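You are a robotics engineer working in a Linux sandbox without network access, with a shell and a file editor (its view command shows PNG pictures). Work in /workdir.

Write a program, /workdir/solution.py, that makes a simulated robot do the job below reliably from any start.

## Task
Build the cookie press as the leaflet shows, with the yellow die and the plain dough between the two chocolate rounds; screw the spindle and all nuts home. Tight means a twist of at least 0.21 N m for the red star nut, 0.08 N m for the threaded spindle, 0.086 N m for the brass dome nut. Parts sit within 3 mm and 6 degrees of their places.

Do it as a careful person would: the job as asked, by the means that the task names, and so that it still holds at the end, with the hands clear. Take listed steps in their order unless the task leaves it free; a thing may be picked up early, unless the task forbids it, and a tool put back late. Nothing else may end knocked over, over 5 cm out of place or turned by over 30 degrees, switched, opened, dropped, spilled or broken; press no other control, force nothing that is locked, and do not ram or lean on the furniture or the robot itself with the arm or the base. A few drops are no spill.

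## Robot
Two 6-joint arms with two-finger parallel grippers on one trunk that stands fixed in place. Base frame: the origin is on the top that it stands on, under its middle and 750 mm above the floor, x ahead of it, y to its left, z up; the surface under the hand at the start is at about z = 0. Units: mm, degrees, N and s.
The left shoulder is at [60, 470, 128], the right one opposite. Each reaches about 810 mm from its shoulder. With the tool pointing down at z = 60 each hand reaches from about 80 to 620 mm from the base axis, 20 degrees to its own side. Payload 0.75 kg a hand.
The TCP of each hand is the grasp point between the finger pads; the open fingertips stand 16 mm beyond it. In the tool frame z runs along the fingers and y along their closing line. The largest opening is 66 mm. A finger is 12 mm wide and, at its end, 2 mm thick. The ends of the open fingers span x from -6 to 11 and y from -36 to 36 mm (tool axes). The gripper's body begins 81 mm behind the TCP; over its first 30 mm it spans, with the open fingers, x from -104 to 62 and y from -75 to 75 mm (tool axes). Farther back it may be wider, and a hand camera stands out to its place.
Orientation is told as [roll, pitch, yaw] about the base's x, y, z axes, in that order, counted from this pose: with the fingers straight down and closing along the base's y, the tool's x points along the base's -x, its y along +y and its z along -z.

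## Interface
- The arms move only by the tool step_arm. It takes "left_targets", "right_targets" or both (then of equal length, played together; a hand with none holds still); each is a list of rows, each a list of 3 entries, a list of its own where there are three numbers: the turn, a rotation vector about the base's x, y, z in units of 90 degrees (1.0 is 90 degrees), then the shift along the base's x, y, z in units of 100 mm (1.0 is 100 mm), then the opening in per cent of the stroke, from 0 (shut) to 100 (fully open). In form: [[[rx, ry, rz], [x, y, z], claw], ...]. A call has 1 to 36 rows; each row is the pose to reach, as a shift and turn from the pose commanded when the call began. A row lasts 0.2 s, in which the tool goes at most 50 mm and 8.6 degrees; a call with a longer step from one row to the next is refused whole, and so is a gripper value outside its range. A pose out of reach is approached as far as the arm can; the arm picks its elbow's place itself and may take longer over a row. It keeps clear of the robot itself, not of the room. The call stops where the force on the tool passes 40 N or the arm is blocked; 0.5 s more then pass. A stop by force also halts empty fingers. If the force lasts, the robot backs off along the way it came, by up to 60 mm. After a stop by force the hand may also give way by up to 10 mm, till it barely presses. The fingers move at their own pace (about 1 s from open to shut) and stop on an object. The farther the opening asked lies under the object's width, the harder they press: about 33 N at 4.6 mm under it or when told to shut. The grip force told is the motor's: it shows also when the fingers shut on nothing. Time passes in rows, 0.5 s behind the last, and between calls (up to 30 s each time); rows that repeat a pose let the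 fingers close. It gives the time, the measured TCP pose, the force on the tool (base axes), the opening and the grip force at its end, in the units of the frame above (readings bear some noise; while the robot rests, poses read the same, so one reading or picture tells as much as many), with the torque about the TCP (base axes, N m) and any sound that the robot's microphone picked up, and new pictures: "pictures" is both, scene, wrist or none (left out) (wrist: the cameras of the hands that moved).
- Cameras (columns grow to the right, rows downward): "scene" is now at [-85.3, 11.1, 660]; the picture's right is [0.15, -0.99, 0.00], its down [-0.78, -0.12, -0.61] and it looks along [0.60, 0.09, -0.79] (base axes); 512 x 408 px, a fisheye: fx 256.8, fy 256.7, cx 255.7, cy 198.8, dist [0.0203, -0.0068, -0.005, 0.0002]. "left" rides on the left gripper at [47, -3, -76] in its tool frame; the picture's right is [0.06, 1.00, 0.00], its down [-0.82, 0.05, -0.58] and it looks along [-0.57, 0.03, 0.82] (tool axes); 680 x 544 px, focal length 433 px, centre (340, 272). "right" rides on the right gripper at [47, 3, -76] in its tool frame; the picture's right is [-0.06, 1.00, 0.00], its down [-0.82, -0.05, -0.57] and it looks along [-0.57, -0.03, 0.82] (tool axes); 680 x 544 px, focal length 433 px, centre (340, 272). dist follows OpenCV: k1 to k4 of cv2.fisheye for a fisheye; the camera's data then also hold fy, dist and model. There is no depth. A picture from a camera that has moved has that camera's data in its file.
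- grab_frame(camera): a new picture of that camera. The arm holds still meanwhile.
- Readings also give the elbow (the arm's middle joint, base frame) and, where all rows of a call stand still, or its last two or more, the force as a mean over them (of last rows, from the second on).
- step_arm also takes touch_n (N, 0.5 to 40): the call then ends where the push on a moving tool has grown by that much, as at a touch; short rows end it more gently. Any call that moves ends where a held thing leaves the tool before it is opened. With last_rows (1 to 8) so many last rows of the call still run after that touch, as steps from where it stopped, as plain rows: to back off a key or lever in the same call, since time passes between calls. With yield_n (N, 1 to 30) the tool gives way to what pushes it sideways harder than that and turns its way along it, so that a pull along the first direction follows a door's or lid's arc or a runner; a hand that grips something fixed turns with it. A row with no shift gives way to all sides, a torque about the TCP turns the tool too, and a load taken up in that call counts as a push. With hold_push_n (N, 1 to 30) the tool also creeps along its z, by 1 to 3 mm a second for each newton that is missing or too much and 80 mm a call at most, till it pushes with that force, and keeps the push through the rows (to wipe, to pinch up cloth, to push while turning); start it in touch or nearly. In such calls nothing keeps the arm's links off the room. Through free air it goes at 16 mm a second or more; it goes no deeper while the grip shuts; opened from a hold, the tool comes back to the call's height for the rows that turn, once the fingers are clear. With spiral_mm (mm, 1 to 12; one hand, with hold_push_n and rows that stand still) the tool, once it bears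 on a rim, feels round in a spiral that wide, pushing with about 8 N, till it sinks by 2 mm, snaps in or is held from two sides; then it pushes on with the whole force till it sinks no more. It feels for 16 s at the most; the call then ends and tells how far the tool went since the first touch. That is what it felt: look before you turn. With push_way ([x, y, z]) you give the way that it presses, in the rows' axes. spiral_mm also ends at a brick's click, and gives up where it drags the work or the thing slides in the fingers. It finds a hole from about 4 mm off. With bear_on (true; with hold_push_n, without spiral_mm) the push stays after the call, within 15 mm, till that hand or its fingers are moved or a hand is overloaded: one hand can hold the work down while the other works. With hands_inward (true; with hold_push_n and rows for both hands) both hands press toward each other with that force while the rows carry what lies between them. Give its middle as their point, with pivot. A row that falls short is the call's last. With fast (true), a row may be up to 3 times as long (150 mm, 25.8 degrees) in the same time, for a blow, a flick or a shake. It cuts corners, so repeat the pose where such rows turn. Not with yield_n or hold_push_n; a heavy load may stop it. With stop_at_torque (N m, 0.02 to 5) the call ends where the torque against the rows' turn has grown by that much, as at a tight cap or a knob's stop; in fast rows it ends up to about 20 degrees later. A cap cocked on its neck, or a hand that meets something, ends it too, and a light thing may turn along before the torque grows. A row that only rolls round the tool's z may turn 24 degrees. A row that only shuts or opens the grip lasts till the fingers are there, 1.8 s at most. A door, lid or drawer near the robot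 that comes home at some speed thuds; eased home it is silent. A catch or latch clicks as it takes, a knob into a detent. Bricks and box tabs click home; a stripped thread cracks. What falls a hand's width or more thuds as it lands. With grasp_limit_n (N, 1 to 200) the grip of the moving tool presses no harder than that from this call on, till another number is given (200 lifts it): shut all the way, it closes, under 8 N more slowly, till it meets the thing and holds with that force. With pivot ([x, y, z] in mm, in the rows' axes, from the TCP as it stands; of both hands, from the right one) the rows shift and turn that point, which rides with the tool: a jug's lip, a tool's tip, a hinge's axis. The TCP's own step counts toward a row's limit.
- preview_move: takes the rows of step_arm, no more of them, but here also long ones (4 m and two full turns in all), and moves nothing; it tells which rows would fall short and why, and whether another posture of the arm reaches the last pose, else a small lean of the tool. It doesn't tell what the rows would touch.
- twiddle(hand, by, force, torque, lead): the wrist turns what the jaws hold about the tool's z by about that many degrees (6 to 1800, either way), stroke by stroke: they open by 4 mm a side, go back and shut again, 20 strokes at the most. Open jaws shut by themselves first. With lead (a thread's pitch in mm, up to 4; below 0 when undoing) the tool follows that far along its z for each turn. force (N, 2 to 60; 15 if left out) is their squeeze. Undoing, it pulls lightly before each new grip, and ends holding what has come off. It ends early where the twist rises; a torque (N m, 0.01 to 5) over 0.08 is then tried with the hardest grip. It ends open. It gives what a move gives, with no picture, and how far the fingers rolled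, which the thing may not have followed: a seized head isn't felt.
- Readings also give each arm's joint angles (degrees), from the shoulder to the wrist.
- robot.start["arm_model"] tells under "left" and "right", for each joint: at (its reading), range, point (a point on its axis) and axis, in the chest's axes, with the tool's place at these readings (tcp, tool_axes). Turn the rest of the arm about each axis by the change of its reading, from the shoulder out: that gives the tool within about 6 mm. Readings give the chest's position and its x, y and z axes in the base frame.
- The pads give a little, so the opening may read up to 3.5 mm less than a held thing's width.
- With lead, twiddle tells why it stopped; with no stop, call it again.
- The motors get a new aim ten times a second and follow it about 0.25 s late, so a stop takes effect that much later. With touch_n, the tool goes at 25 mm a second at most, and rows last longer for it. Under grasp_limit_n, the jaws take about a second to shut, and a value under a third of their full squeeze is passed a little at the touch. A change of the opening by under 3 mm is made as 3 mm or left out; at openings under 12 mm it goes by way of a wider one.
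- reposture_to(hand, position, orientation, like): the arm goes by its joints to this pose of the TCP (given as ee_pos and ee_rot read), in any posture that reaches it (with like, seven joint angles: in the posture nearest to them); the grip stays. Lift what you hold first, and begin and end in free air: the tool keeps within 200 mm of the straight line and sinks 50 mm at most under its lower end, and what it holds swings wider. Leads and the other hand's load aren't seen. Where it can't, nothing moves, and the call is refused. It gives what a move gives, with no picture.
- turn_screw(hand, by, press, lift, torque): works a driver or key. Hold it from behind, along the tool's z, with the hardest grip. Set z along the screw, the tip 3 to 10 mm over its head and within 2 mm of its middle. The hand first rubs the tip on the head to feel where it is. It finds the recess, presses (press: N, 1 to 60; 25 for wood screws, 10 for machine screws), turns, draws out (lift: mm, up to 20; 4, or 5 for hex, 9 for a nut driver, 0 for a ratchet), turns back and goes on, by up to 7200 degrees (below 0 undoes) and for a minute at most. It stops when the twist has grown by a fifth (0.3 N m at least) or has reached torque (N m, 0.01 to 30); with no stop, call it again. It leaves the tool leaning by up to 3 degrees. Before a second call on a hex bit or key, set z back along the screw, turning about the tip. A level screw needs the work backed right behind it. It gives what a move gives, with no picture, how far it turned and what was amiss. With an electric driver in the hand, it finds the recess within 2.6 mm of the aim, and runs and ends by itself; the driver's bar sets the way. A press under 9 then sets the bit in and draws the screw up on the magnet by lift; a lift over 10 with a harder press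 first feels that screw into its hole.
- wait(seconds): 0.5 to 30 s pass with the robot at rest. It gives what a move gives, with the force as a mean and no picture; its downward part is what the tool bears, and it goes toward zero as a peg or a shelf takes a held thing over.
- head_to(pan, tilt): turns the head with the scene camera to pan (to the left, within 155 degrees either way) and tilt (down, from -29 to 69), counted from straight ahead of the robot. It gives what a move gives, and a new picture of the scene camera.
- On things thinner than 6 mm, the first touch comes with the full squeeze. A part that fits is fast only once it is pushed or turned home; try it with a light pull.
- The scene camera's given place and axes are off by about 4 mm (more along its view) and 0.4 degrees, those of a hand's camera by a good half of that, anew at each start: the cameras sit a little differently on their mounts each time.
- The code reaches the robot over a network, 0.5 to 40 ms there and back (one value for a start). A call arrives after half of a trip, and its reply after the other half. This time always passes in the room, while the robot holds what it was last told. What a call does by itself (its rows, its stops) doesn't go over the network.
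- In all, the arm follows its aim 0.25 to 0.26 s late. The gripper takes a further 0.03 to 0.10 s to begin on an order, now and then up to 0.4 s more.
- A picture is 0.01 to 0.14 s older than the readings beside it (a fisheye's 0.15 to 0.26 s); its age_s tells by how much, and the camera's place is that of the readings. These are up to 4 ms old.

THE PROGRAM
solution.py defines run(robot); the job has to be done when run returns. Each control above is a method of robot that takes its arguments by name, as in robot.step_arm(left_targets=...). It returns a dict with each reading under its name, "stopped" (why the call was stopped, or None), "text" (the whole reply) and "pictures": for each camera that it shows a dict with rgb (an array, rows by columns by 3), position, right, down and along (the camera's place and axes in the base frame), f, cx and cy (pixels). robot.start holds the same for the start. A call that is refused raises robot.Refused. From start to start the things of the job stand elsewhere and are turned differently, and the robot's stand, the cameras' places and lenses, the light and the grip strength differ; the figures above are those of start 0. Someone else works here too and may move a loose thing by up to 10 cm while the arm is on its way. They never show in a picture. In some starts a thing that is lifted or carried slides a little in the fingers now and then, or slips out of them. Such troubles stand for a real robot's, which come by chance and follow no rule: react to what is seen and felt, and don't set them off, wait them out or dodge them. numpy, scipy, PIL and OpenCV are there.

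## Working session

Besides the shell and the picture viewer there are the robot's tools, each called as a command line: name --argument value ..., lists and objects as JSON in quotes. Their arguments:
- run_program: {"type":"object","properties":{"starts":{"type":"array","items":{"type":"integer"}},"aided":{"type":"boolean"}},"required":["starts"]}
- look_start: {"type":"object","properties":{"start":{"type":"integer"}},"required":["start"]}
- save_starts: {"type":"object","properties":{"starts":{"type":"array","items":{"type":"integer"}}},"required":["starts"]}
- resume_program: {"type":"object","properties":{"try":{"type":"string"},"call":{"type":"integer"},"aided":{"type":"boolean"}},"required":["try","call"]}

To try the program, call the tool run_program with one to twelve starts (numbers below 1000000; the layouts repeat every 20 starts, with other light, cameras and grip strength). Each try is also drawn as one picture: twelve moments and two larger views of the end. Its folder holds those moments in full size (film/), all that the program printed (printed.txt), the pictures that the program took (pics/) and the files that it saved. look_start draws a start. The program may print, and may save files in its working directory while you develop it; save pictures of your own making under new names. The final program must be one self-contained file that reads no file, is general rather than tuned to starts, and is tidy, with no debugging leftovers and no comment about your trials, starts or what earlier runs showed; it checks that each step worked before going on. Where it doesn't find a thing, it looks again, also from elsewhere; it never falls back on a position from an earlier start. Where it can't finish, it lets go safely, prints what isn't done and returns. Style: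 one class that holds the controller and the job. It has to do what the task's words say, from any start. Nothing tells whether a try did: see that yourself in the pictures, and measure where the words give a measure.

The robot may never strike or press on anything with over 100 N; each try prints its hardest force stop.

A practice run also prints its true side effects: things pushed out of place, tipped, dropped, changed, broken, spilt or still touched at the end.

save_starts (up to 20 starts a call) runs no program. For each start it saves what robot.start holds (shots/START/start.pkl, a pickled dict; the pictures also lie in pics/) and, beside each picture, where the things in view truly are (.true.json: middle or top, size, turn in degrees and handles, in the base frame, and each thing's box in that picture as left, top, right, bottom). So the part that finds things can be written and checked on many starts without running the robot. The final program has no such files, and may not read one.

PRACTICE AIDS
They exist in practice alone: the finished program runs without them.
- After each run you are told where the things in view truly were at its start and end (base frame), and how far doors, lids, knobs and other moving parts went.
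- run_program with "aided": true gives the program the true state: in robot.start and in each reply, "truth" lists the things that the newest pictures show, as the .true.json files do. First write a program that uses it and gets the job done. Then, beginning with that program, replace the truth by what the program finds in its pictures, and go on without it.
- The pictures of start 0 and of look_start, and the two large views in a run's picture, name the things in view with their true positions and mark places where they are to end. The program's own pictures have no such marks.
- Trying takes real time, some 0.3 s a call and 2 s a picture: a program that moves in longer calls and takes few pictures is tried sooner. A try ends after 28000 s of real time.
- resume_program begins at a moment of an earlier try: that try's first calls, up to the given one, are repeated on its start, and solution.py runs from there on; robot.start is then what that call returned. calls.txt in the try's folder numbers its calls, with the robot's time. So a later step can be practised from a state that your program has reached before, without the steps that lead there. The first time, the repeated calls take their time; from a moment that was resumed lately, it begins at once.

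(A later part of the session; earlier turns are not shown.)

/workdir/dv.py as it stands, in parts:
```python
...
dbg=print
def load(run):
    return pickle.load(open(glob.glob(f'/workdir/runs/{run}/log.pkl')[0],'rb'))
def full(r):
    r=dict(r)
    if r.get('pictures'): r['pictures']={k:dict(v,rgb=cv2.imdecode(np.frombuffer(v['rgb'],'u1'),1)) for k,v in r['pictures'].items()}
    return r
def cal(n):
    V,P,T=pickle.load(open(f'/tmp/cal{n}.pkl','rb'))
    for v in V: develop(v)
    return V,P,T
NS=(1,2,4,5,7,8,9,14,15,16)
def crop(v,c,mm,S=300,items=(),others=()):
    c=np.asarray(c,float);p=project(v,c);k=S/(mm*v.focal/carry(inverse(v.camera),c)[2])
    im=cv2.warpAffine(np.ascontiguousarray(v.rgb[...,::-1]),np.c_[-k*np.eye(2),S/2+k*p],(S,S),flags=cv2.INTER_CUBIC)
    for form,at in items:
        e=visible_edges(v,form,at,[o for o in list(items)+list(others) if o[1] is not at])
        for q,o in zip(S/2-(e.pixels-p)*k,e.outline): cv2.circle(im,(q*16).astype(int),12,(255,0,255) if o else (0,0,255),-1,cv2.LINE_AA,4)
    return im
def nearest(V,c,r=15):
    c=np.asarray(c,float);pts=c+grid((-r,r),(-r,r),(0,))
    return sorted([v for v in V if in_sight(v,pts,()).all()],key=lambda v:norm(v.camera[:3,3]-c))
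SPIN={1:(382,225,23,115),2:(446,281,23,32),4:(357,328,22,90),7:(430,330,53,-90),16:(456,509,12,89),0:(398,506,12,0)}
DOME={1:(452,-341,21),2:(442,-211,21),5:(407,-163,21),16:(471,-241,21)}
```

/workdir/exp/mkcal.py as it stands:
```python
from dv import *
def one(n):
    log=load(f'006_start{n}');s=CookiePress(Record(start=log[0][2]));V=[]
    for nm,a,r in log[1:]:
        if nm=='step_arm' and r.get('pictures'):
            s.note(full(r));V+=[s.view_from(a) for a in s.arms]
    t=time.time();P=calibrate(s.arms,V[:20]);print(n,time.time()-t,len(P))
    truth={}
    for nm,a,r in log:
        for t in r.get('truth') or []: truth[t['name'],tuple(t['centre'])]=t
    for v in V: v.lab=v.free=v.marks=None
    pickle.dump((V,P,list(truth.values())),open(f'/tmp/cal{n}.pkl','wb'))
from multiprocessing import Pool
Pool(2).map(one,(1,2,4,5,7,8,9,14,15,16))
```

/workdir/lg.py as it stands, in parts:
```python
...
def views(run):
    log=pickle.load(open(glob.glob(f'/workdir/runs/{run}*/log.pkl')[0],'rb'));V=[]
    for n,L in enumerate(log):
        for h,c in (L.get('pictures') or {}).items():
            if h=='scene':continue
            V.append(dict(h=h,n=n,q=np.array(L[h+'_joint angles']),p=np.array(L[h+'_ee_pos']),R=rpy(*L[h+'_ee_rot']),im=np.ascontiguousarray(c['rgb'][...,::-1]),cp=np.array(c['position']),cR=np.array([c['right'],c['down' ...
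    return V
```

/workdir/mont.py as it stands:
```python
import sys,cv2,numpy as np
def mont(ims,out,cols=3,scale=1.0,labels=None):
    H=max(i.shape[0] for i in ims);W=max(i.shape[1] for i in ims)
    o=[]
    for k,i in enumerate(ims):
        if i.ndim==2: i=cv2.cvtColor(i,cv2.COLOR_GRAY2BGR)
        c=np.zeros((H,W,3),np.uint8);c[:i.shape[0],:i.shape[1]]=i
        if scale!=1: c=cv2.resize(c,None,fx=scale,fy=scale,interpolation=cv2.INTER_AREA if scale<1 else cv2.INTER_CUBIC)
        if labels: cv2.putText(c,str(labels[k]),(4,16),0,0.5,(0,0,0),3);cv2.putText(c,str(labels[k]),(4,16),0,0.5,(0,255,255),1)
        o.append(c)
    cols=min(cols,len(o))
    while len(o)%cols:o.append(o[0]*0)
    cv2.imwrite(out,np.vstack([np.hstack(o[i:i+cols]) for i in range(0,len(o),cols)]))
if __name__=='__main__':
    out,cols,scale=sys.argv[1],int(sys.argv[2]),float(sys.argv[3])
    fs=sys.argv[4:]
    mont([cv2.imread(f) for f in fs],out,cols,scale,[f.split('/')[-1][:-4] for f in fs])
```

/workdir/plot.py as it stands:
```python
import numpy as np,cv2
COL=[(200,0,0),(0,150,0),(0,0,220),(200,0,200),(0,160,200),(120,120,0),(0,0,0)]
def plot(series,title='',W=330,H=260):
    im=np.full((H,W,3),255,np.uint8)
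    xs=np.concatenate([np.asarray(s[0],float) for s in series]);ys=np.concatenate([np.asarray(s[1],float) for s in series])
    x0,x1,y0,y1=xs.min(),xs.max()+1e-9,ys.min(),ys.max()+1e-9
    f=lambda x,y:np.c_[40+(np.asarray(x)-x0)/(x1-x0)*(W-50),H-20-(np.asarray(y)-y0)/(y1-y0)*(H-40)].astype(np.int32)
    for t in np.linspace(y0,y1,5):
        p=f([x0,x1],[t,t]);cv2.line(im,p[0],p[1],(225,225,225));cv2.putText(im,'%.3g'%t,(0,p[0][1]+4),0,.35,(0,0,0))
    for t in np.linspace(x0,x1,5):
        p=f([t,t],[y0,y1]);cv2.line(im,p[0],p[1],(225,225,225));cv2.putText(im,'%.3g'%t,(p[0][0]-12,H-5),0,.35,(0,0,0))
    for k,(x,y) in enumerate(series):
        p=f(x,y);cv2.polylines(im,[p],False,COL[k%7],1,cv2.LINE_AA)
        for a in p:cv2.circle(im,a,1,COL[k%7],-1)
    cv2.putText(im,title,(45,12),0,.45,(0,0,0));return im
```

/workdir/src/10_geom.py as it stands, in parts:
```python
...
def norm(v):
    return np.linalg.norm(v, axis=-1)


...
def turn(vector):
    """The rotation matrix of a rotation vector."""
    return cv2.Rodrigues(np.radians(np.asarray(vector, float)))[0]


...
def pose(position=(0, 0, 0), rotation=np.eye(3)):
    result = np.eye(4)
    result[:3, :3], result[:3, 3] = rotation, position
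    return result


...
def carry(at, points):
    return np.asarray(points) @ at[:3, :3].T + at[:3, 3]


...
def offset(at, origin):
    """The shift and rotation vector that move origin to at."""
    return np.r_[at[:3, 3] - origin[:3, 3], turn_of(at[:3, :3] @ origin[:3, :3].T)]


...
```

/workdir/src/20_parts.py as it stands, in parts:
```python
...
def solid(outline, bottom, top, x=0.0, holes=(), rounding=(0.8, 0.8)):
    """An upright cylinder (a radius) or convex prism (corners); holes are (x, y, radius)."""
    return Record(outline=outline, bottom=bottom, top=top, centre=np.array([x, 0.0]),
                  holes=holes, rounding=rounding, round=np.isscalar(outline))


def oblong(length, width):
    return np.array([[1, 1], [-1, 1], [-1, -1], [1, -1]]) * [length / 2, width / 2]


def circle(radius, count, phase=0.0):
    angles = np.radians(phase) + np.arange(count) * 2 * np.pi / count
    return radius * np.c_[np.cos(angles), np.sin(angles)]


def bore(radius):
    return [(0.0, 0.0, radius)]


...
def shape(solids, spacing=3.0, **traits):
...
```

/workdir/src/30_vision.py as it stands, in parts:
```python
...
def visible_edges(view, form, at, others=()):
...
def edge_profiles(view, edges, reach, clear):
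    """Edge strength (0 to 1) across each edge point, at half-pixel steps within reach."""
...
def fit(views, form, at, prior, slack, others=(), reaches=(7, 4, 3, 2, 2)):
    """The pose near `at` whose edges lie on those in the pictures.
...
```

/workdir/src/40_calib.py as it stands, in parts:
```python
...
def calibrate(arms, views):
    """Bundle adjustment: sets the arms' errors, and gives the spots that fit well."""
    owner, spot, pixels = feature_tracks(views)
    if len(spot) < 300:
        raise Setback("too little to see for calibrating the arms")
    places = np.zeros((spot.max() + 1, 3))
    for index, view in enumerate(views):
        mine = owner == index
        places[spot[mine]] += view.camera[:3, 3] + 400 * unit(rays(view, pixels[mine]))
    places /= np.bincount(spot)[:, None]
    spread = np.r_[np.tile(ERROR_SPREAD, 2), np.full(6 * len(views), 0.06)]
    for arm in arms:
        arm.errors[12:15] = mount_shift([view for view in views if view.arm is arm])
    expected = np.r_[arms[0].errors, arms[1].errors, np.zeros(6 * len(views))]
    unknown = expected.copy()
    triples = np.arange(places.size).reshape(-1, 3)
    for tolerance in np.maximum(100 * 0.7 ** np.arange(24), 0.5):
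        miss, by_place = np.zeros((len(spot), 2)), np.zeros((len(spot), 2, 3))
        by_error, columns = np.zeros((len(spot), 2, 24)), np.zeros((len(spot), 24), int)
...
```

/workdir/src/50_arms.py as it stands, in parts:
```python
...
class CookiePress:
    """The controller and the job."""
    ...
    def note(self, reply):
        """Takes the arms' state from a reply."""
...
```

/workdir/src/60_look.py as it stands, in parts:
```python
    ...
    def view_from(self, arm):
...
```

run_program --starts '[7,16]' --aided true

```text
start 7: the program ran to its end; ended at 257 s after 100 calls; force stops 0; side effects: none; picture: runs/008_start7/film.png
truly, at the start (base frame, mm): cookie press base middle [266.0, 104.0, 101.0], turned 117.0 degrees; drip dish middle [250.0, -73.0, 18.0], turned -87.0 degrees; cradle plate middle [265.0, 392.0, 15.0], turned -90.0 degrees; brass die cup middle [328.0, -69.0, 25.0], turned -87.0 degrees; yellow flower die middle [257.0, -217.0, 15.0], turned -87.0 degrees; clear press barrel middle [410.0, -36.0, 50.0], turned 133.0 degrees; chocolate dough round middle [331.0, -141.0, 21.0], turned -87.0 degrees; plain dough round middle [335.0, -213.0, 21.0], turned -87.0 degrees; chocolate dough round middle [338.0, -285.0, 21.0], turned -87.0 degrees; white piston middle [425.0, -139.0, 23.0], turned 15.0 degrees; spacer tube middle [430.0, 450.0, 65.0], turned -90.0 degrees; spacer tube middle [430.0, 395.0, 65.0], turned -90.0 degrees; press bridge middle [343.0, 392.0, 20.0], turned -90.0 degrees; black hand grip middle [420.0, 267.0, 16.0], turned -90.0 degrees; red star nut middle [260.0, 263.0, 19.0], turned -90.0 degrees; red star nut middle [322.0, 263.0, 19.0], turned -90.0 degrees
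truly, at the end (base frame, mm): cookie press base middle [266.0, 104.0, 101.0], turned 117.0 degrees; drip dish middle [250.0, -73.0, 18.0], turned -87.0 degrees; cradle plate middle [265.0, 392.0, 15.0], turned -90.0 degrees; brass die cup middle [328.0, -69.0, 25.0], turned -87.0 degrees; yellow flower die middle [257.0, -217.0, 15.0], turned -87.0 degrees; clear press barrel middle [410.0, -36.0, 50.0], turned 133.0 degrees; chocolate dough round middle [331.0, -141.0, 21.0], turned -87.0 degrees; plain dough round middle [335.0, -213.0, 21.0], turned -87.0 degrees; chocolate dough round middle [338.0, -285.0, 21.0], turned -87.0 degrees; white piston middle [425.0, -139.0, 23.0], turned 15.0 degrees; spacer tube middle [430.0, 450.0, 65.0], turned -90.0 degrees; spacer tube middle [430.0, 395.0, 65.0], turned -90.0 degrees; press bridge middle [343.0, 392.0, 20.0], turned -90.0 degrees; black hand grip middle [420.0, 267.0, 16.0], turned -90.0 degrees; red star nut middle [260.0, 263.0, 19.0], turned -90.0 degrees; red star nut middle [322.0, 263.0, 19.0], turned -90.0 degrees

start 16: the program ran to its end; ended at 265 s after 104 calls; force stops 0; side effects: none; picture: runs/008_start16/film.png
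truly, at the start (base frame, mm): cookie press base middle [347.0, 104.0, 101.0], turned 177.0 degrees; drip dish middle [317.0, -67.0, 18.0], turned -90.0 degrees; cradle plate middle [305.0, 392.0, 15.0], turned -93.0 degrees; brass die cup middle [395.0, -67.0, 25.0], turned -90.0 degrees; yellow flower die middle [317.0, -211.0, 15.0], turned -90.0 degrees; clear press barrel middle [473.0, -67.0, 50.0], turned -90.0 degrees; chocolate dough round middle [395.0, -139.0, 21.0], turned -90.0 degrees; plain dough round middle [395.0, -211.0, 21.0], turned -90.0 degrees; chocolate dough round middle [395.0, -283.0, 21.0], turned -90.0 degrees; white piston middle [491.0, -178.0, 23.0], turned 34.0 degrees; spacer tube middle [473.0, 442.0, 65.0], turned -93.0 degrees; spacer tube middle [470.0, 387.0, 65.0], turned -93.0 degrees; press bridge middle [383.0, 388.0, 20.0], turned -93.0 degrees; black hand grip middle [454.0, 259.0, 16.0], turned -93.0 degrees; red star nut middle [296.0, 241.0, 19.0], turned -31.0 degrees; red star nut middle [356.0, 260.0, 19.0], turned -93.0 degrees
truly, at the end (base frame, mm): cookie press base middle [347.0, 104.0, 101.0], turned 177.0 degrees; drip dish middle [317.0, -67.0, 18.0], turned -90.0 degrees; cradle plate middle [305.0, 392.0, 15.0], turned -93.0 degrees; brass die cup middle [395.0, -67.0, 25.0], turned -90.0 degrees; yellow flower die middle [317.0, -211.0, 15.0], turned -90.0 degrees; clear press barrel middle [473.0, -67.0, 50.0], turned -90.0 degrees; chocolate dough round middle [395.0, -139.0, 21.0], turned -90.0 degrees; plain dough round middle [395.0, -211.0, 21.0], turned -90.0 degrees; chocolate dough round middle [395.0, -283.0, 21.0], turned -90.0 degrees; white piston middle [491.0, -178.0, 23.0],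 turned 34.0 degrees; spacer tube middle [473.0, 442.0, 65.0], turned -93.0 degrees; spacer tube middle [470.0, 387.0, 65.0], turned -93.0 degrees; press bridge middle [383.0, 388.0, 20.0], turned -93.0 degrees; black hand grip middle [454.0, 259.0, 16.0], turned -93.0 degrees; red star nut middle [296.0, 241.0, 19.0], turned -31.0 degrees; red star nut middle [356.0, 260.0, 19.0], turned -93.0 degrees
```

```bash
cd /workdir && sed -e "s/006_start{n}/008_start{n-100}/; s/(1,2,4,5,7,8,9,14,15,16)/(107,116)/; s/for a in s.arms\]/for a in s.arms if a.hand in r['pictures']]/" exp/mkcal.py > /tmp/b.py && ./py /tmp/b.py | grep -c calib; cat > /tmp/a.py <<'E'
from dv import *
ims=[];lab=[]
for n in (107,116):
    V,P,T=cal(n);D={}
    for t in T: D.setdefault(t['name'],t)
    b=D['cookie press base'];B=pose(np.multiply(b['centre'],[1,1,0]),turn(Z*b['yaw']))
    for c,mm,k in [(SPIN[n-100][:3],110,3),(D['red star nut']['centre'],50,2),(carry(B,[62,0,185]),60,2),(D['black hand grip']['centre'],70,1),(D['brass die cup']['centre'],80,2)]+([(DOME[16],40,3),(D['clear press barrel']['centre'],110,1)] if n==116 else []):
        for v in nearest(V,c,8)[:k]: ims.append(crop(v,c,mm,315));lab.append(n)
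mont(ims,'v/b.png',6,1,lab)
E
./py /tmp/a.py
```

```text
2
```

View /workdir/v/b.png

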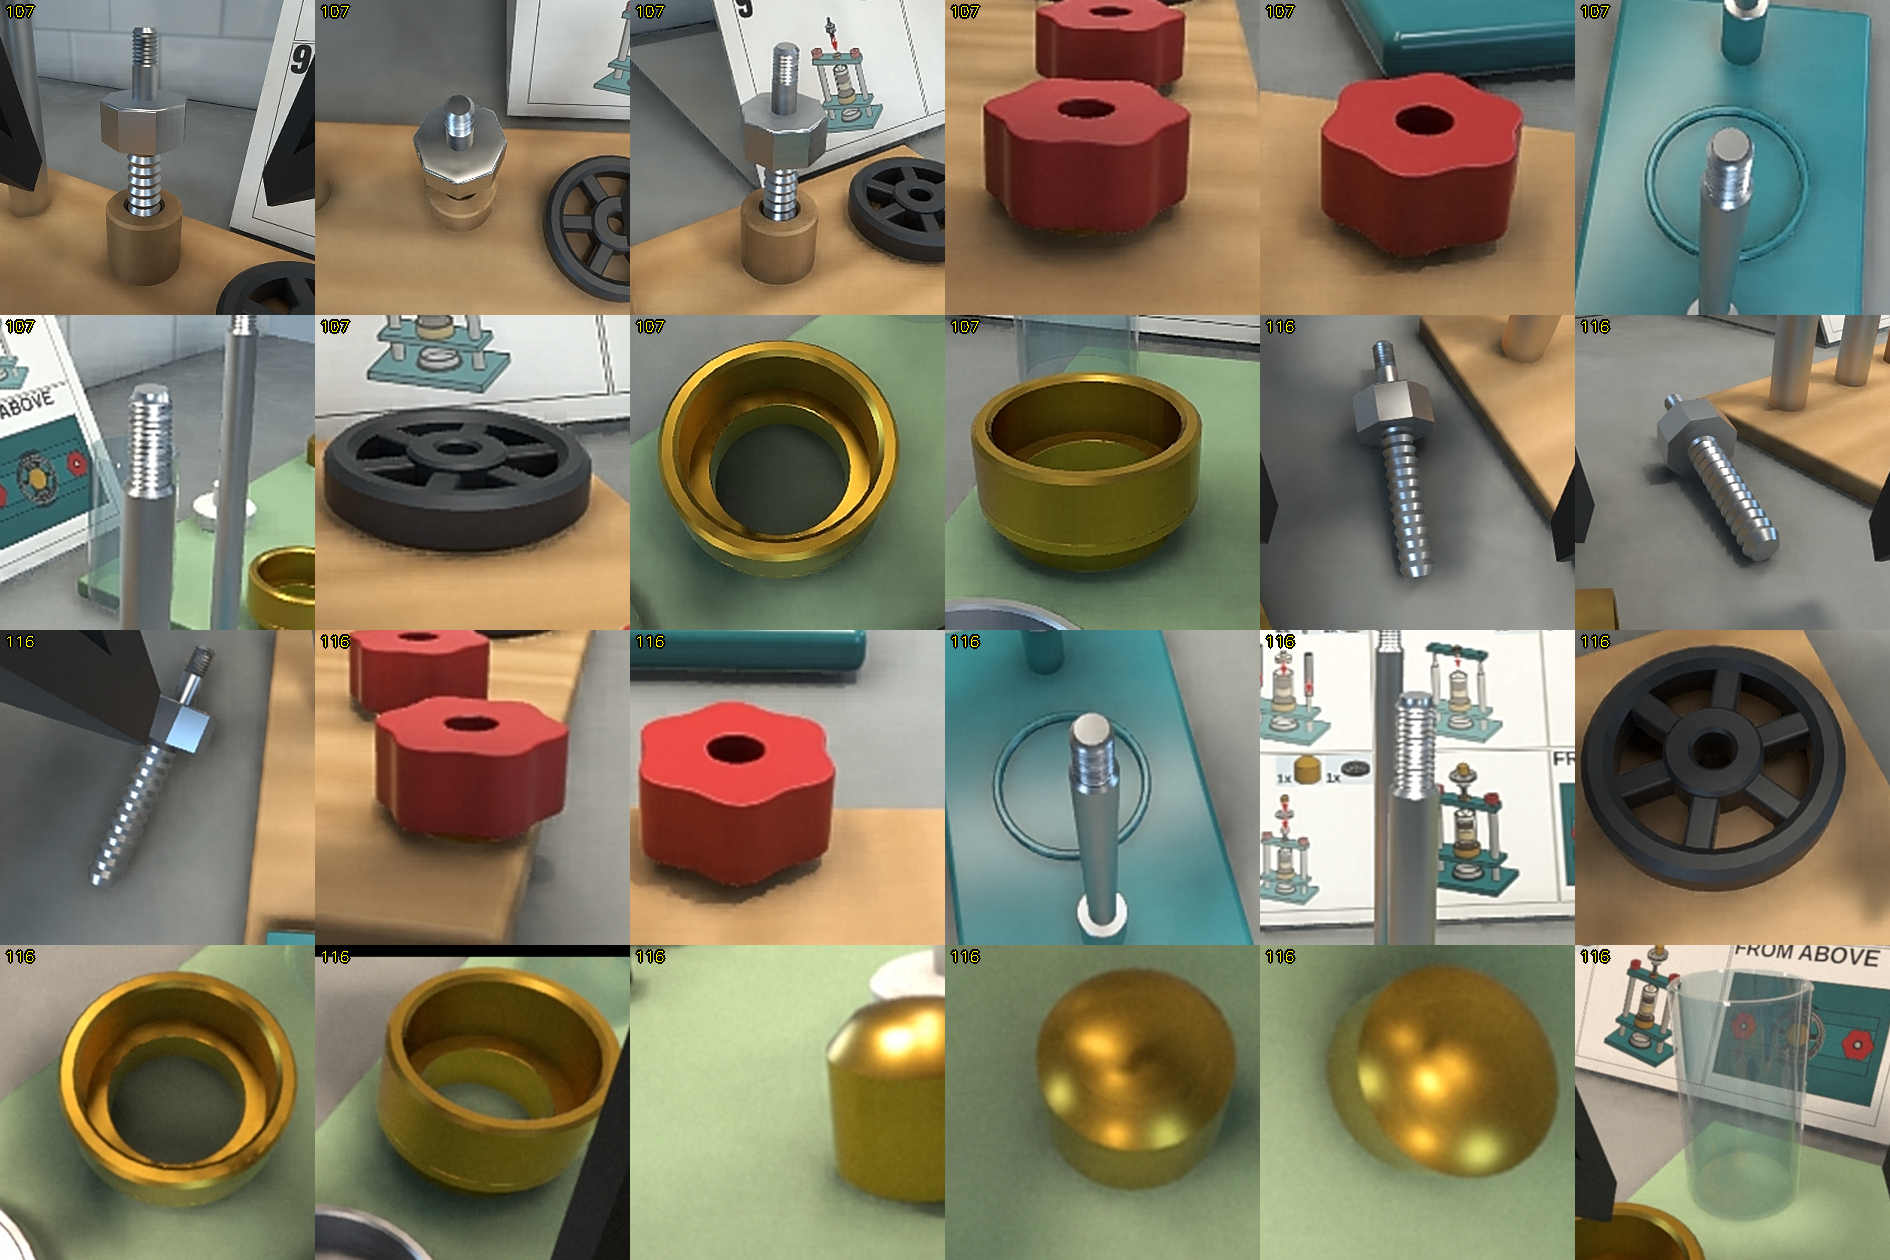

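```bash
cd /workdir && cat > exp/dims.py <<'E'
from dv import *
M={
'base':(lambda h,rd,ri,ro,rh,px,rc,hc,rp,hp,rt,ht:[solid(oblong(180,115),0,h,rounding=(rd,rd)),solid(ro,h,h+rh,holes=bore(ri),rounding=(0,.8))]+[s for x in(px,-px) for s in(solid(rc,h,hc,x,rounding=(0,.6)),solid(rp,hc,hp,x,rounding=(0,1.2)),solid(rt,hp,ht,x,rounding=(0,1.5)))],dict(h=14,rd=3,ri=30.5,ro=33.5,rh=3,px=62,rc=9,hc=54,rp=6,hp=174,rt=4.8,ht=202),'base'),
'cradle':(lambda r,px,rh,l,w,h:[solid(oblong(2*l,2*w),0,h,holes=[(0,0,r),(px,0,rh),(-px,0,rh)],rounding=(.2,.2))],dict(r=24,px=62,rh=6.5,l=79,w=29,h=10),'cradle'),
'bridge':(lambda h,px,rh,rb,ri,hb:[solid(oblong(158,32),0,h,holes=[(px,0,rh),(-px,0,rh)],rounding=(.2,.2)),solid(rb,h,hb,holes=bore(ri),rounding=(0,.8))],dict(h=14,px=62,rh=5.8,rb=12.5,ri=7,hb=20),'bridge'),
'cup':(lambda rs,hs,ri,hl,rl,R:[solid(rs,0,hl,holes=bore(rl)),solid(R,hs,30,holes=bore(ri),rounding=(1.5,1.5))],dict(rs=22.5,hs=8,ri=23.7,hl=12,rl=18,R=28),'cup'),
'dish':(lambda ri,hb,R,rb:[solid(R,0,16,holes=bore(ri),rounding=(rb,.8)),solid(ri,0,hb,rounding=(0,0))],dict(ri=26,hb=3,R=29,rb=2),'dish'),
'die':(lambda a,r,R:[solid(R,0,9,holes=[(x,y,r) for x,y in circle(a,6)])],dict(a=11,r=3.8,R=22.5),'yellow'),
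'piston':(lambda h,r,R:[solid(R,0,h),solid(r,h,26,rounding=(0,.8))],dict(h=10,r=7,R=19),'piston'),
'choc':(lambda c,R:[solid(R,0,22,rounding=(c,c))],dict(c=2.5,R=18),'choc'),
'barrel':(lambda r,R:[solid(R,0,80,holes=bore(r),rounding=(.3,.3))],dict(r=20,R=22.5),'barrel'),
'dome':(lambda r,h,r2,c:[solid(r,0,h),solid(r2,12,22,rounding=(0,c))],dict(r=12,h=15,r2=11,c=8),None),
'spacer':(lambda r,R:[solid(R,0,110,holes=bore(r),rounding=(.5,.5))],dict(r=6.5,R=9),'spacer'),
'wheel':(lambda ri,rh,r,h,c:[solid(29,0,h,holes=bore(ri),rounding=(c,c)),solid(rh,0,12,holes=bore(r))],dict(ri=23,rh=10,r=4.5,h=12,c=2),'grip'),
'nut':(lambda R,r,b:[solid(circle(R,6),b,17,holes=bore(r),rounding=(.3,.3))],dict(R=15.5,r=4.8,b=2),'star nut'),
'spindle':(lambda r,a,b,R,rp,L:[solid(r,0,a,rounding=(2,0)),solid(circle(R,8,22.5),a,b,rounding=(.3,.3)),solid(rp,b,L,rounding=(0,1))],dict(r=5.5,a=48,b=64,R=14,rp=4,L=86),None),
'holder':(lambda r,h,ri:[solid(r,0,h,holes=bore(ri),rounding=(0,.8))],dict(r=14,h=26,ri=7.5),None),
}
C={n:cal(n) for n in(107,116)}
def work(name):
    f,d,key=M[name];mk=lambda d:shape(f(**d),1.5,colour='clear' if name=='barrel' else '');form=mk(d);I=[]
    for n,(V,P,T) in C.items():
        if key: t=[t for t in T if key in t['name']][0];ats=[pose(t['centre'][:2]+t['foot_top_z'][:1],turn(Z*t['yaw']))]
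        elif name=='dome': ats=[pose((471,-241,10))]*(n==116)
        elif name=='holder': ats=[pose((430,330,10))]*(n==107)
        else: ats=[pose((430,330,10),turn(Z*a)) if n==107 else pose((456,509,12.5),turn(Z*y)@turn(Y*90)@turn(Z*a))@pose(-Z*43) for a in(0,22.5) for y in((0,) if n==107 else range(-60,61,10))]
        if not ats: continue
        vs=[v for v in V if visible_edges(v,form,ats[0]).share>(.3 if name=='base' else .6)];vs=sorted(vs,key=lambda v:norm(v.camera[:3,3]-carry(ats[0],Z*form.height/2)))[:9 if name=='base' else 4]
        sc=lambda form,v,at:(lambda e:((edge_profiles(v,e,1,form.colour=='clear')[1][:,1:4].mean(1)-.3)*e.weight).sum())(visible_edges(v,form,at))
        at=max([fit(vs,form,a,a,[2,2,1,1,1,3] if name=='spindle' else [2,2,1,.1,.1,1]) for a in ats],key=lambda a:sum(sc(form,v,a) for v in vs));I.append([vs,at])
        print(name,n,offset(at,ats[0]))
    for it in range(3):
        J=[]
        for i in I:
            i[1]=fit(i[0],form,i[1],i[1],[1,1,.03,.05,.05,1],reaches=(3,2));J+=[(v,fit([v],form,i[1],i[1],[.2,.2,.03,.01,.01,.1],reaches=(2,2))) for v in i[0]]
        for k in d:
            c=[x for x in d[k]+np.arange(-5,6)*(.4,.2,.1)[it] if x>=0];d[k]=max(c,key=lambda x:(lambda g:sum(sc(g,v,a) for v,a in J))(mk(dict(d,**{k:x}))))
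        form=mk(d)
    print(name,{k:round(float(x),1) for k,x in d.items()},flush=True)
    return [crop(v,carry(a,Z*form.height/2),1.1*np.hypot(2*form.radius,form.height),270,[(form,a)]) for v,a in(J[0],J[-3])]
from multiprocessing import Pool
r=Pool(2).map(work,sys.argv[1:] or list(M),1);mont([i for x in r for i in x],'v/a.png',7)
E
./py exp/dims.py | sort
```

```text
barrel 107 [ 0.51  2.24  0.39  0.18 -0.05  0.  ]
barrel 116 [-0.66  0.   -0.01 -0.03  0.03 -0.  ]
barrel {'r': 19.6, 'R': 22.5}
base 107 [ 0.3   2.22  0.33  0.25 -0.17  0.81]
base 116 [ 2.95  1.31 -0.21  0.49 -0.51  0.31]
base {'h': 14.2, 'rd': 2.7, 'ri': 31.8, 'ro': 31.3, 'rh': 2.4, 'px': 64.2, 'rc': 8.9, 'hc': 52.1, 'rp': 4.7, 'hp': 175.7, 'rt': 3.0, 'ht': 202.0}
bridge 107 [-1.49  2.04 -0.43 -0.14 -0.04  0.1 ]
bridge 116 [-0.74  0.88  0.31  0.06 -0.02 -0.35]
bridge {'h': 13.8, 'px': 64.3, 'rh': 5.8, 'rb': 12.9, 'ri': 6.8, 'hb': 19.1}
choc 107 [ 0.94  3.11  0.35  0.01 -0.   -0.  ]
choc 116 [ 1.86 -0.76  0.64 -0.02  0.01 -0.  ]
choc {'c': 2.7, 'R': 18.0}
cradle 107 [-2.39  2.36  0.44 -0.07  0.1   0.06]
cradle 116 [-1.84  1.22  0.82  0.06 -0.01  0.2 ]
cradle {'r': 23.5, 'px': 64.5, 'rh': 5.8, 'l': 79.5, 'w': 29.1, 'h': 9.9}
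cup 107 [ 0.08  0.16  0.08 -0.06  0.01  0.  ]
cup 116 [ 0.9  -0.21 -0.25  0.   -0.   -0.  ]
cup {'rs': 20.6, 'hs': 8.2, 'ri': 25.2, 'hl': 13.9, 'rl': 20.5, 'R': 25.6}
die 107 [ 0.9   2.75  0.01  0.05 -0.    0.19]
die 116 [ 1.07 -0.55  0.91 -0.   -0.02  0.05]
die {'a': 10.4, 'r': 4.1, 'R': 22.5}
dish 107 [-0.18  1.01  0.28 -0.04  0.02 -0.  ]
dish 116 [ 2.16 -0.32 -0.27 -0.01 -0.01 -0.  ]
dish {'ri': 27.2, 'hb': 1.8, 'R': 27.5, 'rb': 1.8}
dome 116 [ 0.49 -0.09 -0.06 -0.    0.   -0.  ]
dome {'r': 8.5, 'h': 13.3, 'r2': 10.7, 'c': 7.9}
holder 107 [ 1.29  1.16 -1.    0.01  0.01 -0.  ]
holder {'r': 10.6, 'h': 26.6, 'ri': 7.2}
nut 107 [-1.68  3.    1.21 -0.02  0.    0.04]
nut 116 [-0.59  0.44 -0.14  0.    0.   -0.39]
nut {'R': 16.2, 'r': 4.6, 'b': 2.7}
piston 107 [ 1.34  3.92 -0.01  0.03 -0.    0.  ]
piston 116 [ 1.39 -0.75  0.76  0.01  0.    0.  ]
piston {'h': 10.8, 'r': 6.8, 'R': 18.9}
spacer 107 [-1.1   0.89 -0.38 -0.   -0.04 -0.  ]
spacer 116 [-0.44 -0.64  0.06  0.05  0.01  0.  ]
spacer {'r': 7.4, 'R': 9.2}
spindle 107 [ 1.31  0.18 -1.11 -0.29  0.22 22.31]
spindle 116 [-21.41 -29.23   0.23  -0.17  -0.09  50.38]
spindle {'r': 5.6, 'a': 47.4, 'b': 62.6, 'R': 14.6, 'rp': 4.1, 'L': 85.6}
wheel 107 [-1.09  2.76  0.52  0.01 -0.   -0.  ]
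wheel 116 [ 0.38  0.07  0.36 -0.01  0.03 -0.  ]
wheel {'ri': 24.2, 'rh': 12.2, 'r': 4.8, 'h': 13.8, 'c': 2.7}
```

```bash
cd /workdir && python - <<'E'
s=open('exp/dims.py').read()
s=s.replace("px=62","px=64").replace("for k in d:\n","for k in [k for k in d if k not in('R','px','l','w') or name in('spindle','nut')]:\n").replace("(.4,.2,.1)[it]","(.15,.1,.1)[it]")
s=s.replace("dict(r=12,h=15,r2=11,c=8)","dict(r=12,h=16,r2=10.7,c=8)").replace("dict(r=14,h=26,ri=7.5)","dict(r=14,h=26,ri=7.2)").replace("a=48,b=64,R=14","a=48,b=62.5,R=14.5").replace("hc=54","hc=53")
open('exp/dims.py','w').write(s)
E
./py exp/dims.py base cup dish dome spacer wheel spindle holder barrel piston bridge cradle nut die| sort | grep -v '^[c-r].* 1[01][67] '
```

```text
barrel 107 [ 0.51  2.24  0.39  0.18 -0.05  0.  ]
barrel 116 [-0.66  0.   -0.01 -0.03  0.03 -0.  ]
barrel {'r': 19.7, 'R': 22.5}
base 107 [ 0.14  2.78  0.41  0.27 -0.2   0.51]
base 116 [ 2.87  1.3  -0.22  0.47 -0.47  0.3 ]
base {'h': 14.2, 'rd': 2.9, 'ri': 31.6, 'ro': 31.9, 'rh': 2.4, 'px': 64.0, 'rc': 8.8, 'hc': 51.9, 'rp': 4.8, 'hp': 174.0, 'rt': 3.8, 'ht': 201.8}
bridge 107 [-1.56  2.37 -0.37 -0.15 -0.03  0.13]
bridge 116 [-0.73  0.87  0.27  0.05 -0.02 -0.35]
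bridge {'h': 13.8, 'px': 64.0, 'rh': 5.8, 'rb': 12.9, 'ri': 6.8, 'hb': 19.0}
cradle {'r': 23.6, 'px': 64.0, 'rh': 5.8, 'l': 79.0, 'w': 29.0, 'h': 10.0}
cup {'rs': 20.8, 'hs': 7.6, 'ri': 25.1, 'hl': 13.8, 'rl': 19.8, 'R': 28.0}
die {'a': 10.5, 'r': 4.1, 'R': 22.5}
dish {'ri': 27.4, 'hb': 2.6, 'R': 29.0, 'rb': 3.1}
dome {'r': 11.3, 'h': 15.7, 'r2': 10.6, 'c': 7.8}
holder {'r': 14.3, 'h': 27.6, 'ri': 6.5}
nut {'R': 16.2, 'r': 4.6, 'b': 2.8}
piston {'h': 10.8, 'r': 6.8, 'R': 19.0}
spacer 107 [-1.1   0.89 -0.38 -0.   -0.04 -0.  ]
spacer 116 [-0.44 -0.64  0.06  0.05  0.01  0.  ]
spacer {'r': 7.6, 'R': 9.0}
spindle 107 [ 1.62  0.34 -0.84 -0.18  0.23 22.2 ]
spindle 116 [-21.36 -29.18   0.17  -0.17  -0.2   50.37]
spindle {'r': 5.4, 'a': 47.5, 'b': 62.4, 'R': 14.8, 'rp': 4.2, 'L': 85.4}
wheel 107 [-1.09  2.76  0.52  0.01 -0.   -0.  ]
wheel 116 [ 0.38  0.07  0.36 -0.01  0.03 -0.  ]
wheel {'ri': 23.2, 'rh': 11.6, 'r': 4.8, 'h': 13.6, 'c': 3.4}
```

View /workdir/v/a.png

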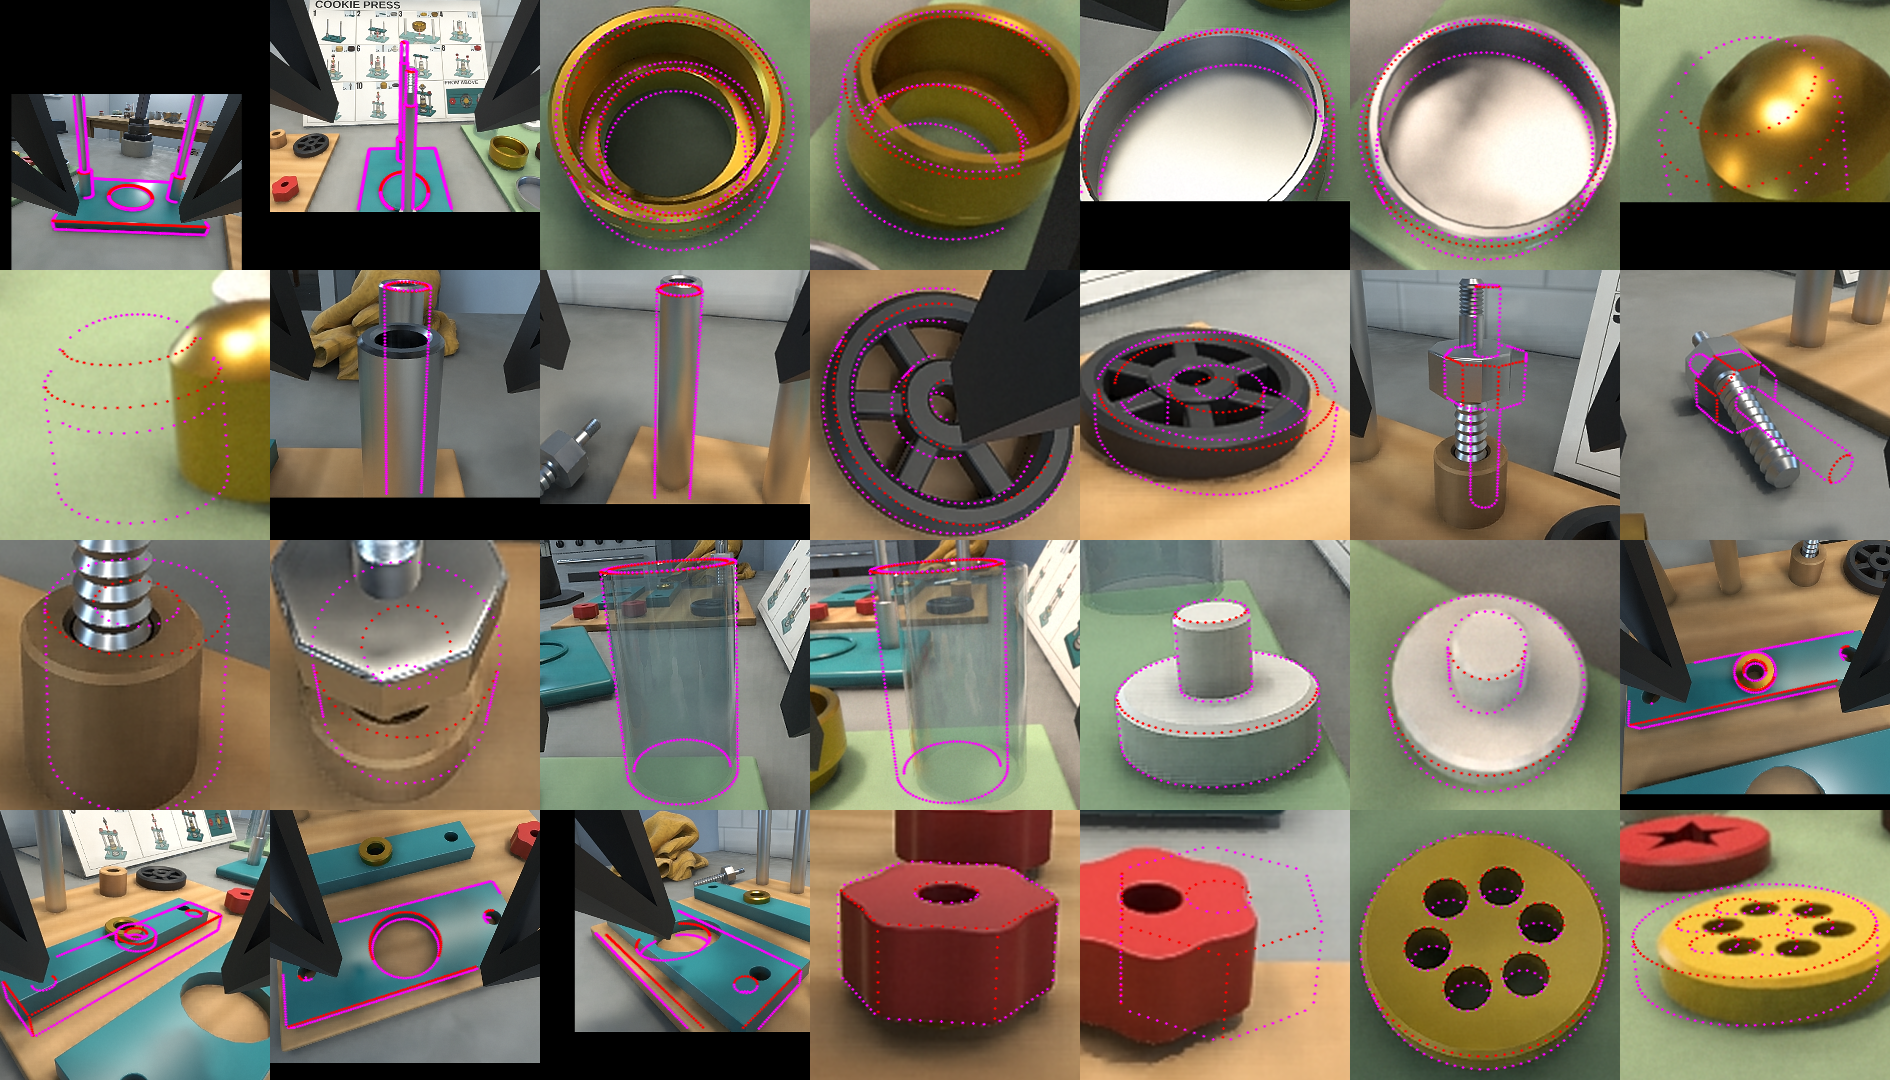

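```bash
cd /workdir && cat > /tmp/a.py <<'E'
from dv import *
import dv
src=open('src/40_calib.py').read().replace("len(views), 0.06)]","len(views), 0.06)];spread[36+120:]=1.5").replace("    dbg(","    global U;U=unknown;dbg(")
exec(src,dv.__dict__)
log=load('008_start16');s=CookiePress(Record(start=log[0][2]));V=[];Q=[]
for k,(nm,a,r) in enumerate(log):
    if nm=='step_arm' and r.get('pictures'):
        s.note(full(r))
        for a in s.arms:
            if a.hand in r['pictures']: V.append(s.view_from(a));Q.append((np.array(r[a.hand+'_joint angles']),np.subtract(r[a.hand+'_ee_pos'],log[k-1][2][a.hand+'_ee_pos'])))
dv.calibrate(s.arms,V)
np.set_printoptions(precision=1)
for i in range(20,len(V)): print(i,V[i].arm.hand[0],V[i].joints.round(),Q[i][0][4:].round(),Q[i][1],dv.U[36+6*i:42+6*i])
E
./py /tmp/a.py
```

```text
calibrated 1250 0.2534894913187905 [183. 346. 124. 304. 283. 159. 184. 145. 216.  13. 240. 103. 259. 199. 144. 301. 152. 155. 144.  53.   0.   7.   6.   3.  12. 139.   0.  88. 170.   2.  88.   4.   0.  58.   5.   0.  25.  17.  71.
  32. 270.  16. 206.   0. 134.  24.   0.  72.  20.   0.  78.  25. 109.  20.   0.  70.  18.   0.  10.  25.] 
 [-0.19  0.36 -0.92  0.27 -1.21 -0.71  0.    0.02 -0.02  0.23  0.1   0.03 -0.26  0.14  1.29  0.05  0.06 -0.  ] 
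 [ 1.27  0.45 -0.02 -3.96 -1.93  1.23  0.   -0.01 -0.03 -0.27 -0.49 -0.02 -1.62 -1.16 -0.16  0.18  0.05  0.01] 
 [[0.05 0.07 0.34 0.04 0.06 0.21 0.01 0.01 0.09 0.1  0.17 0.29 0.14 0.13 0.18 0.05 0.04 0.2 ]
 [0.05 0.08 0.35 0.04 0.06 0.21 0.01 0.01 0.09 0.11 0.19 0.29 0.14 0.14 0.19 0.05 0.05 0.2 ]]
20 l [ 5. 16. 12.  6. 72. 37.] [ -6.  72. -37.] [0.3 0.1 0. ] [0. 0. 0. 0. 0. 0.]
21 l [ 25.   9.  31. -34.  50.  97.] [ 34.  50. -97.] [0.  0.7 0.5] [-0.  -0.4 -0.7  0.5 -0.1  0.2]
22 l [-11. -25.  66.  43.  26. -62.] [-43.  26.  62.] [-0.2  0.1  0. ] [ 0.  -0.  -0.1 -0.3  0.1 -0.1]
23 l [-44.  -4.  26.  -4.  80. -19.] [ 4. 80. 18.] [-0.1 -0.3  0. ] [ 0.3  0.5 -0.3 -0.7 -0.4 -0.2]
24 l [-18.  -3.  44. -33.  53. 103.] [  33.   53. -103.] [-0.1  0.  -0.1] [ 0.3  0.   0.2 -0.1  0.4  0.2]
25 l [ -77.   -1.   50.   48.   52. -117.] [-48.  51. 116.] [-0.1 -0.1  0. ] [-0.1 -0.2 -0.  -0.3  0.   0.3]
26 l [-28.  27.  -2.  -0.  78.   0.] [ 0. 78. -0.] [-0.1  0.1 -0.2] [-0.4 -0.5 -0.4 -0.2 -0.2  0.2]
27 l [-18.  -6.  42. -20.  35.  40.] [ 20.  35. -40.] [-0.2  0.  -0.1] [ 0.   0.  -0.  -0.1  0.2  0. ]
28 l [-39. -13.  56.  44.  20. -59.] [-43.  20.  58.] [-0.2  0.1 -0.3] [-0.  -0.   0.1 -0.5  0.   0.6]
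29 l [-14.   4.  26.  -0.  71.   0.] [ 0. 71. -0.] [ 0.4 -0.4 -0.4] [ 0.1  0.4 -0.  -0.1 -0.3 -0.2]
30 l [ 10. -14.  53. -33.  45.  82.] [ 33.  45. -82.] [-0.1  0.   0. ] [-0.1  0.1  0.   0.1  0.  -0.2]
31 l [ -56.   -4.   48.   43.   60. -118.] [-43.  60. 118.] [ 0.   0.2 -0.4] [-0.2  0.4  0.1  0.2 -0.  -0.4]
32 l [-18.  -7.  42.  -1.  68.   0.] [ 1. 68. -0.] [-0.3 -0.4 -0.3] [0. 0. 0. 0. 0. 0.]
33 l [ 21. -14.  55. -31.  58. 112.] [  31.   58. -112.] [ 0.   0.1 -0.5] [-0.1 -0.2  0.2  0.2  0.  -0.3]
34 l [ -70.  -12.   59.   40.   61. -127.] [-40.  61. 127.] [0.2 0.  0. ] [ 0.2 -0.2 -0.  -0.  -0.1  0.1]
35 l [-4. 16. -3. -1. 90.  1.] [ 1. 90. -1.] [0.9 0.  0. ] [0. 0. 0. 0. 0. 0.]
36 l [  1.  -4.  31. -13.  43.  29.] [ 14.  43. -29.] [-0.1  0.  -0.1] [-0.   0.2 -0.1  0.1  0.  -0. ]
37 l [-10. -11.  42.  22.  29. -32.] [-21.  29.  32.] [-0.1  0.   0. ] [ 0.1  0.1  0.1  0.1 -0.1  0.1]
38 l [-57.  16. -23.  -6. 106. -39.] [  6. 106.  39.] [-0.6 -0.8 -0.3] [-0.  -0.1  0.1 -0.1 -0.2 -0.1]
39 l [-49. -16.  20. -13.  65.  29.] [ 13.  66. -29.] [-0.1  0.2 -0.1] [-0.1  0.1  0.  -0.1 -0.1 -0.1]
40 l [-83.  -3.  14.  36.  75. -83.] [-36.  75.  83.] [ 0.5  0.1 -0.5] [ 0.1 -0.1 -0.1 -0.2  0.1  0.3]
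41 l [-29.  -0.  31. -28.  52.  74.] [ 28.  52. -74.] [ 0.2  0.3 -0.2] [-0.   0.3  0.1 -0.4 -0.2  0.4]
42 l [ -86.   10.   25.   41.   61. -107.] [-41.  61. 107.] [ 0.   0.2 -0.3] [-0.1 -0.  -0.3 -0.3  0.2  0.2]
43 r [ 56.  32. -13.   7.  82.  18.] [ 7. 82. 18.] [ 0.   0.2 -0.1] [0. 0. 0. 0. 0. 0.]
44 r [ 69.  14.  22. -25.  43.  66.] [-25.  43.  66.] [-0.1  0.   0.4] [ 0.2  0.4 -0.4 -0.2  0.4  0.6]
45 r [ 40.  10.  32.  55.  36. -88.] [ 55.  36. -88.] [-0.1 -0.1 -0.1] [ 1.2 -0.2  0.5  0.4 -1.5  0.6]
46 r [ 49.  41. -32.   3.  94.  -2.] [ 3. 94. -2.] [-0.1  0.1  0. ] [0. 0. 0. 0. 0. 0.]
47 r [ 66.  26.  -1. -24.  64.  83.] [-24.  64.  83.] [-0.1  0.   0. ] [-0.1  0.1 -0.2 -0.   0.2 -0.1]
48 r [ 26.  22.   8.  45.  60. -96.] [ 45.  60. -96.] [ 0.   0.  -0.1] [ 0.3  0.2 -0.4 -0.1 -0.7  0. ]
49 r [44. 13. 18.  3. 71. -2.] [ 4. 72. -2.] [ 0.1  0.2 -0.6] [0. 0. 0. 0. 0. 0.]
50 r [ 61.  -2.  46. -31.  38.  77.] [-31.  38.  77.] [-0.2 -0.2 -0.1] [-0.1 -0.3  0.3  0.   0.1 -0.2]
51 r [  22.   -3.   53.   65.   34. -103.] [  64.   34. -103.] [ 0.5 -0.3 -0.3] [-0.1 -0.2  0.2  0.2  0.1 -0.2]
52 r [47. 24.  1. -8. 46. 25.] [-8. 46. 25.] [0.1 0.1 0.1] [-0.   0.2 -0.1 -0.2  0.   0.1]
53 r [ 27.  33. -10.  42.  61. -85.] [ 42.  61. -85.] [ 0.   0.  -0.2] [ 0.3  0.3 -0.5  0.1 -1.4 -0.7]
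54 r [ 33.  40. -30.   3.  93.  -1.] [ 3. 93. -1.] [-0.7 -0.1 -1. ] [0. 0. 0. 0. 0. 0.]
55 r [ 40.  11.  22. -13.  38.  32.] [-13.  38.  32.] [-0.1 -0.1  0. ] [-0.  -0.   0.1 -0.2 -0.   0.3]
56 r [ 17.  27.   6.  48.  53. -94.] [ 48.  53. -94.] [ 0.3  0.  -0.1] [-0.4  0.2 -0.8 -0.1  0.1 -0.5]
57 r [ 28.  31. -12.   4.  83.  -1.] [ 4. 83. -1.] [ 0.  -0.4 -1.5] [0. 0. 0. 0. 0. 0.]
58 r [ 49.  16.  14. -25.  61.  90.] [-25.  61.  90.] [ 0.1 -0.1 -0.4] [-0.1 -0.   0.3 -0.2 -0.2  0.2]
59 r [  10.   29.    4.   44.   66. -108.] [  44.   66. -108.] [-2.  -0.4 -2.5] [-1.2 -0.  -0.7 -0.4  0.5 -0.7]
```

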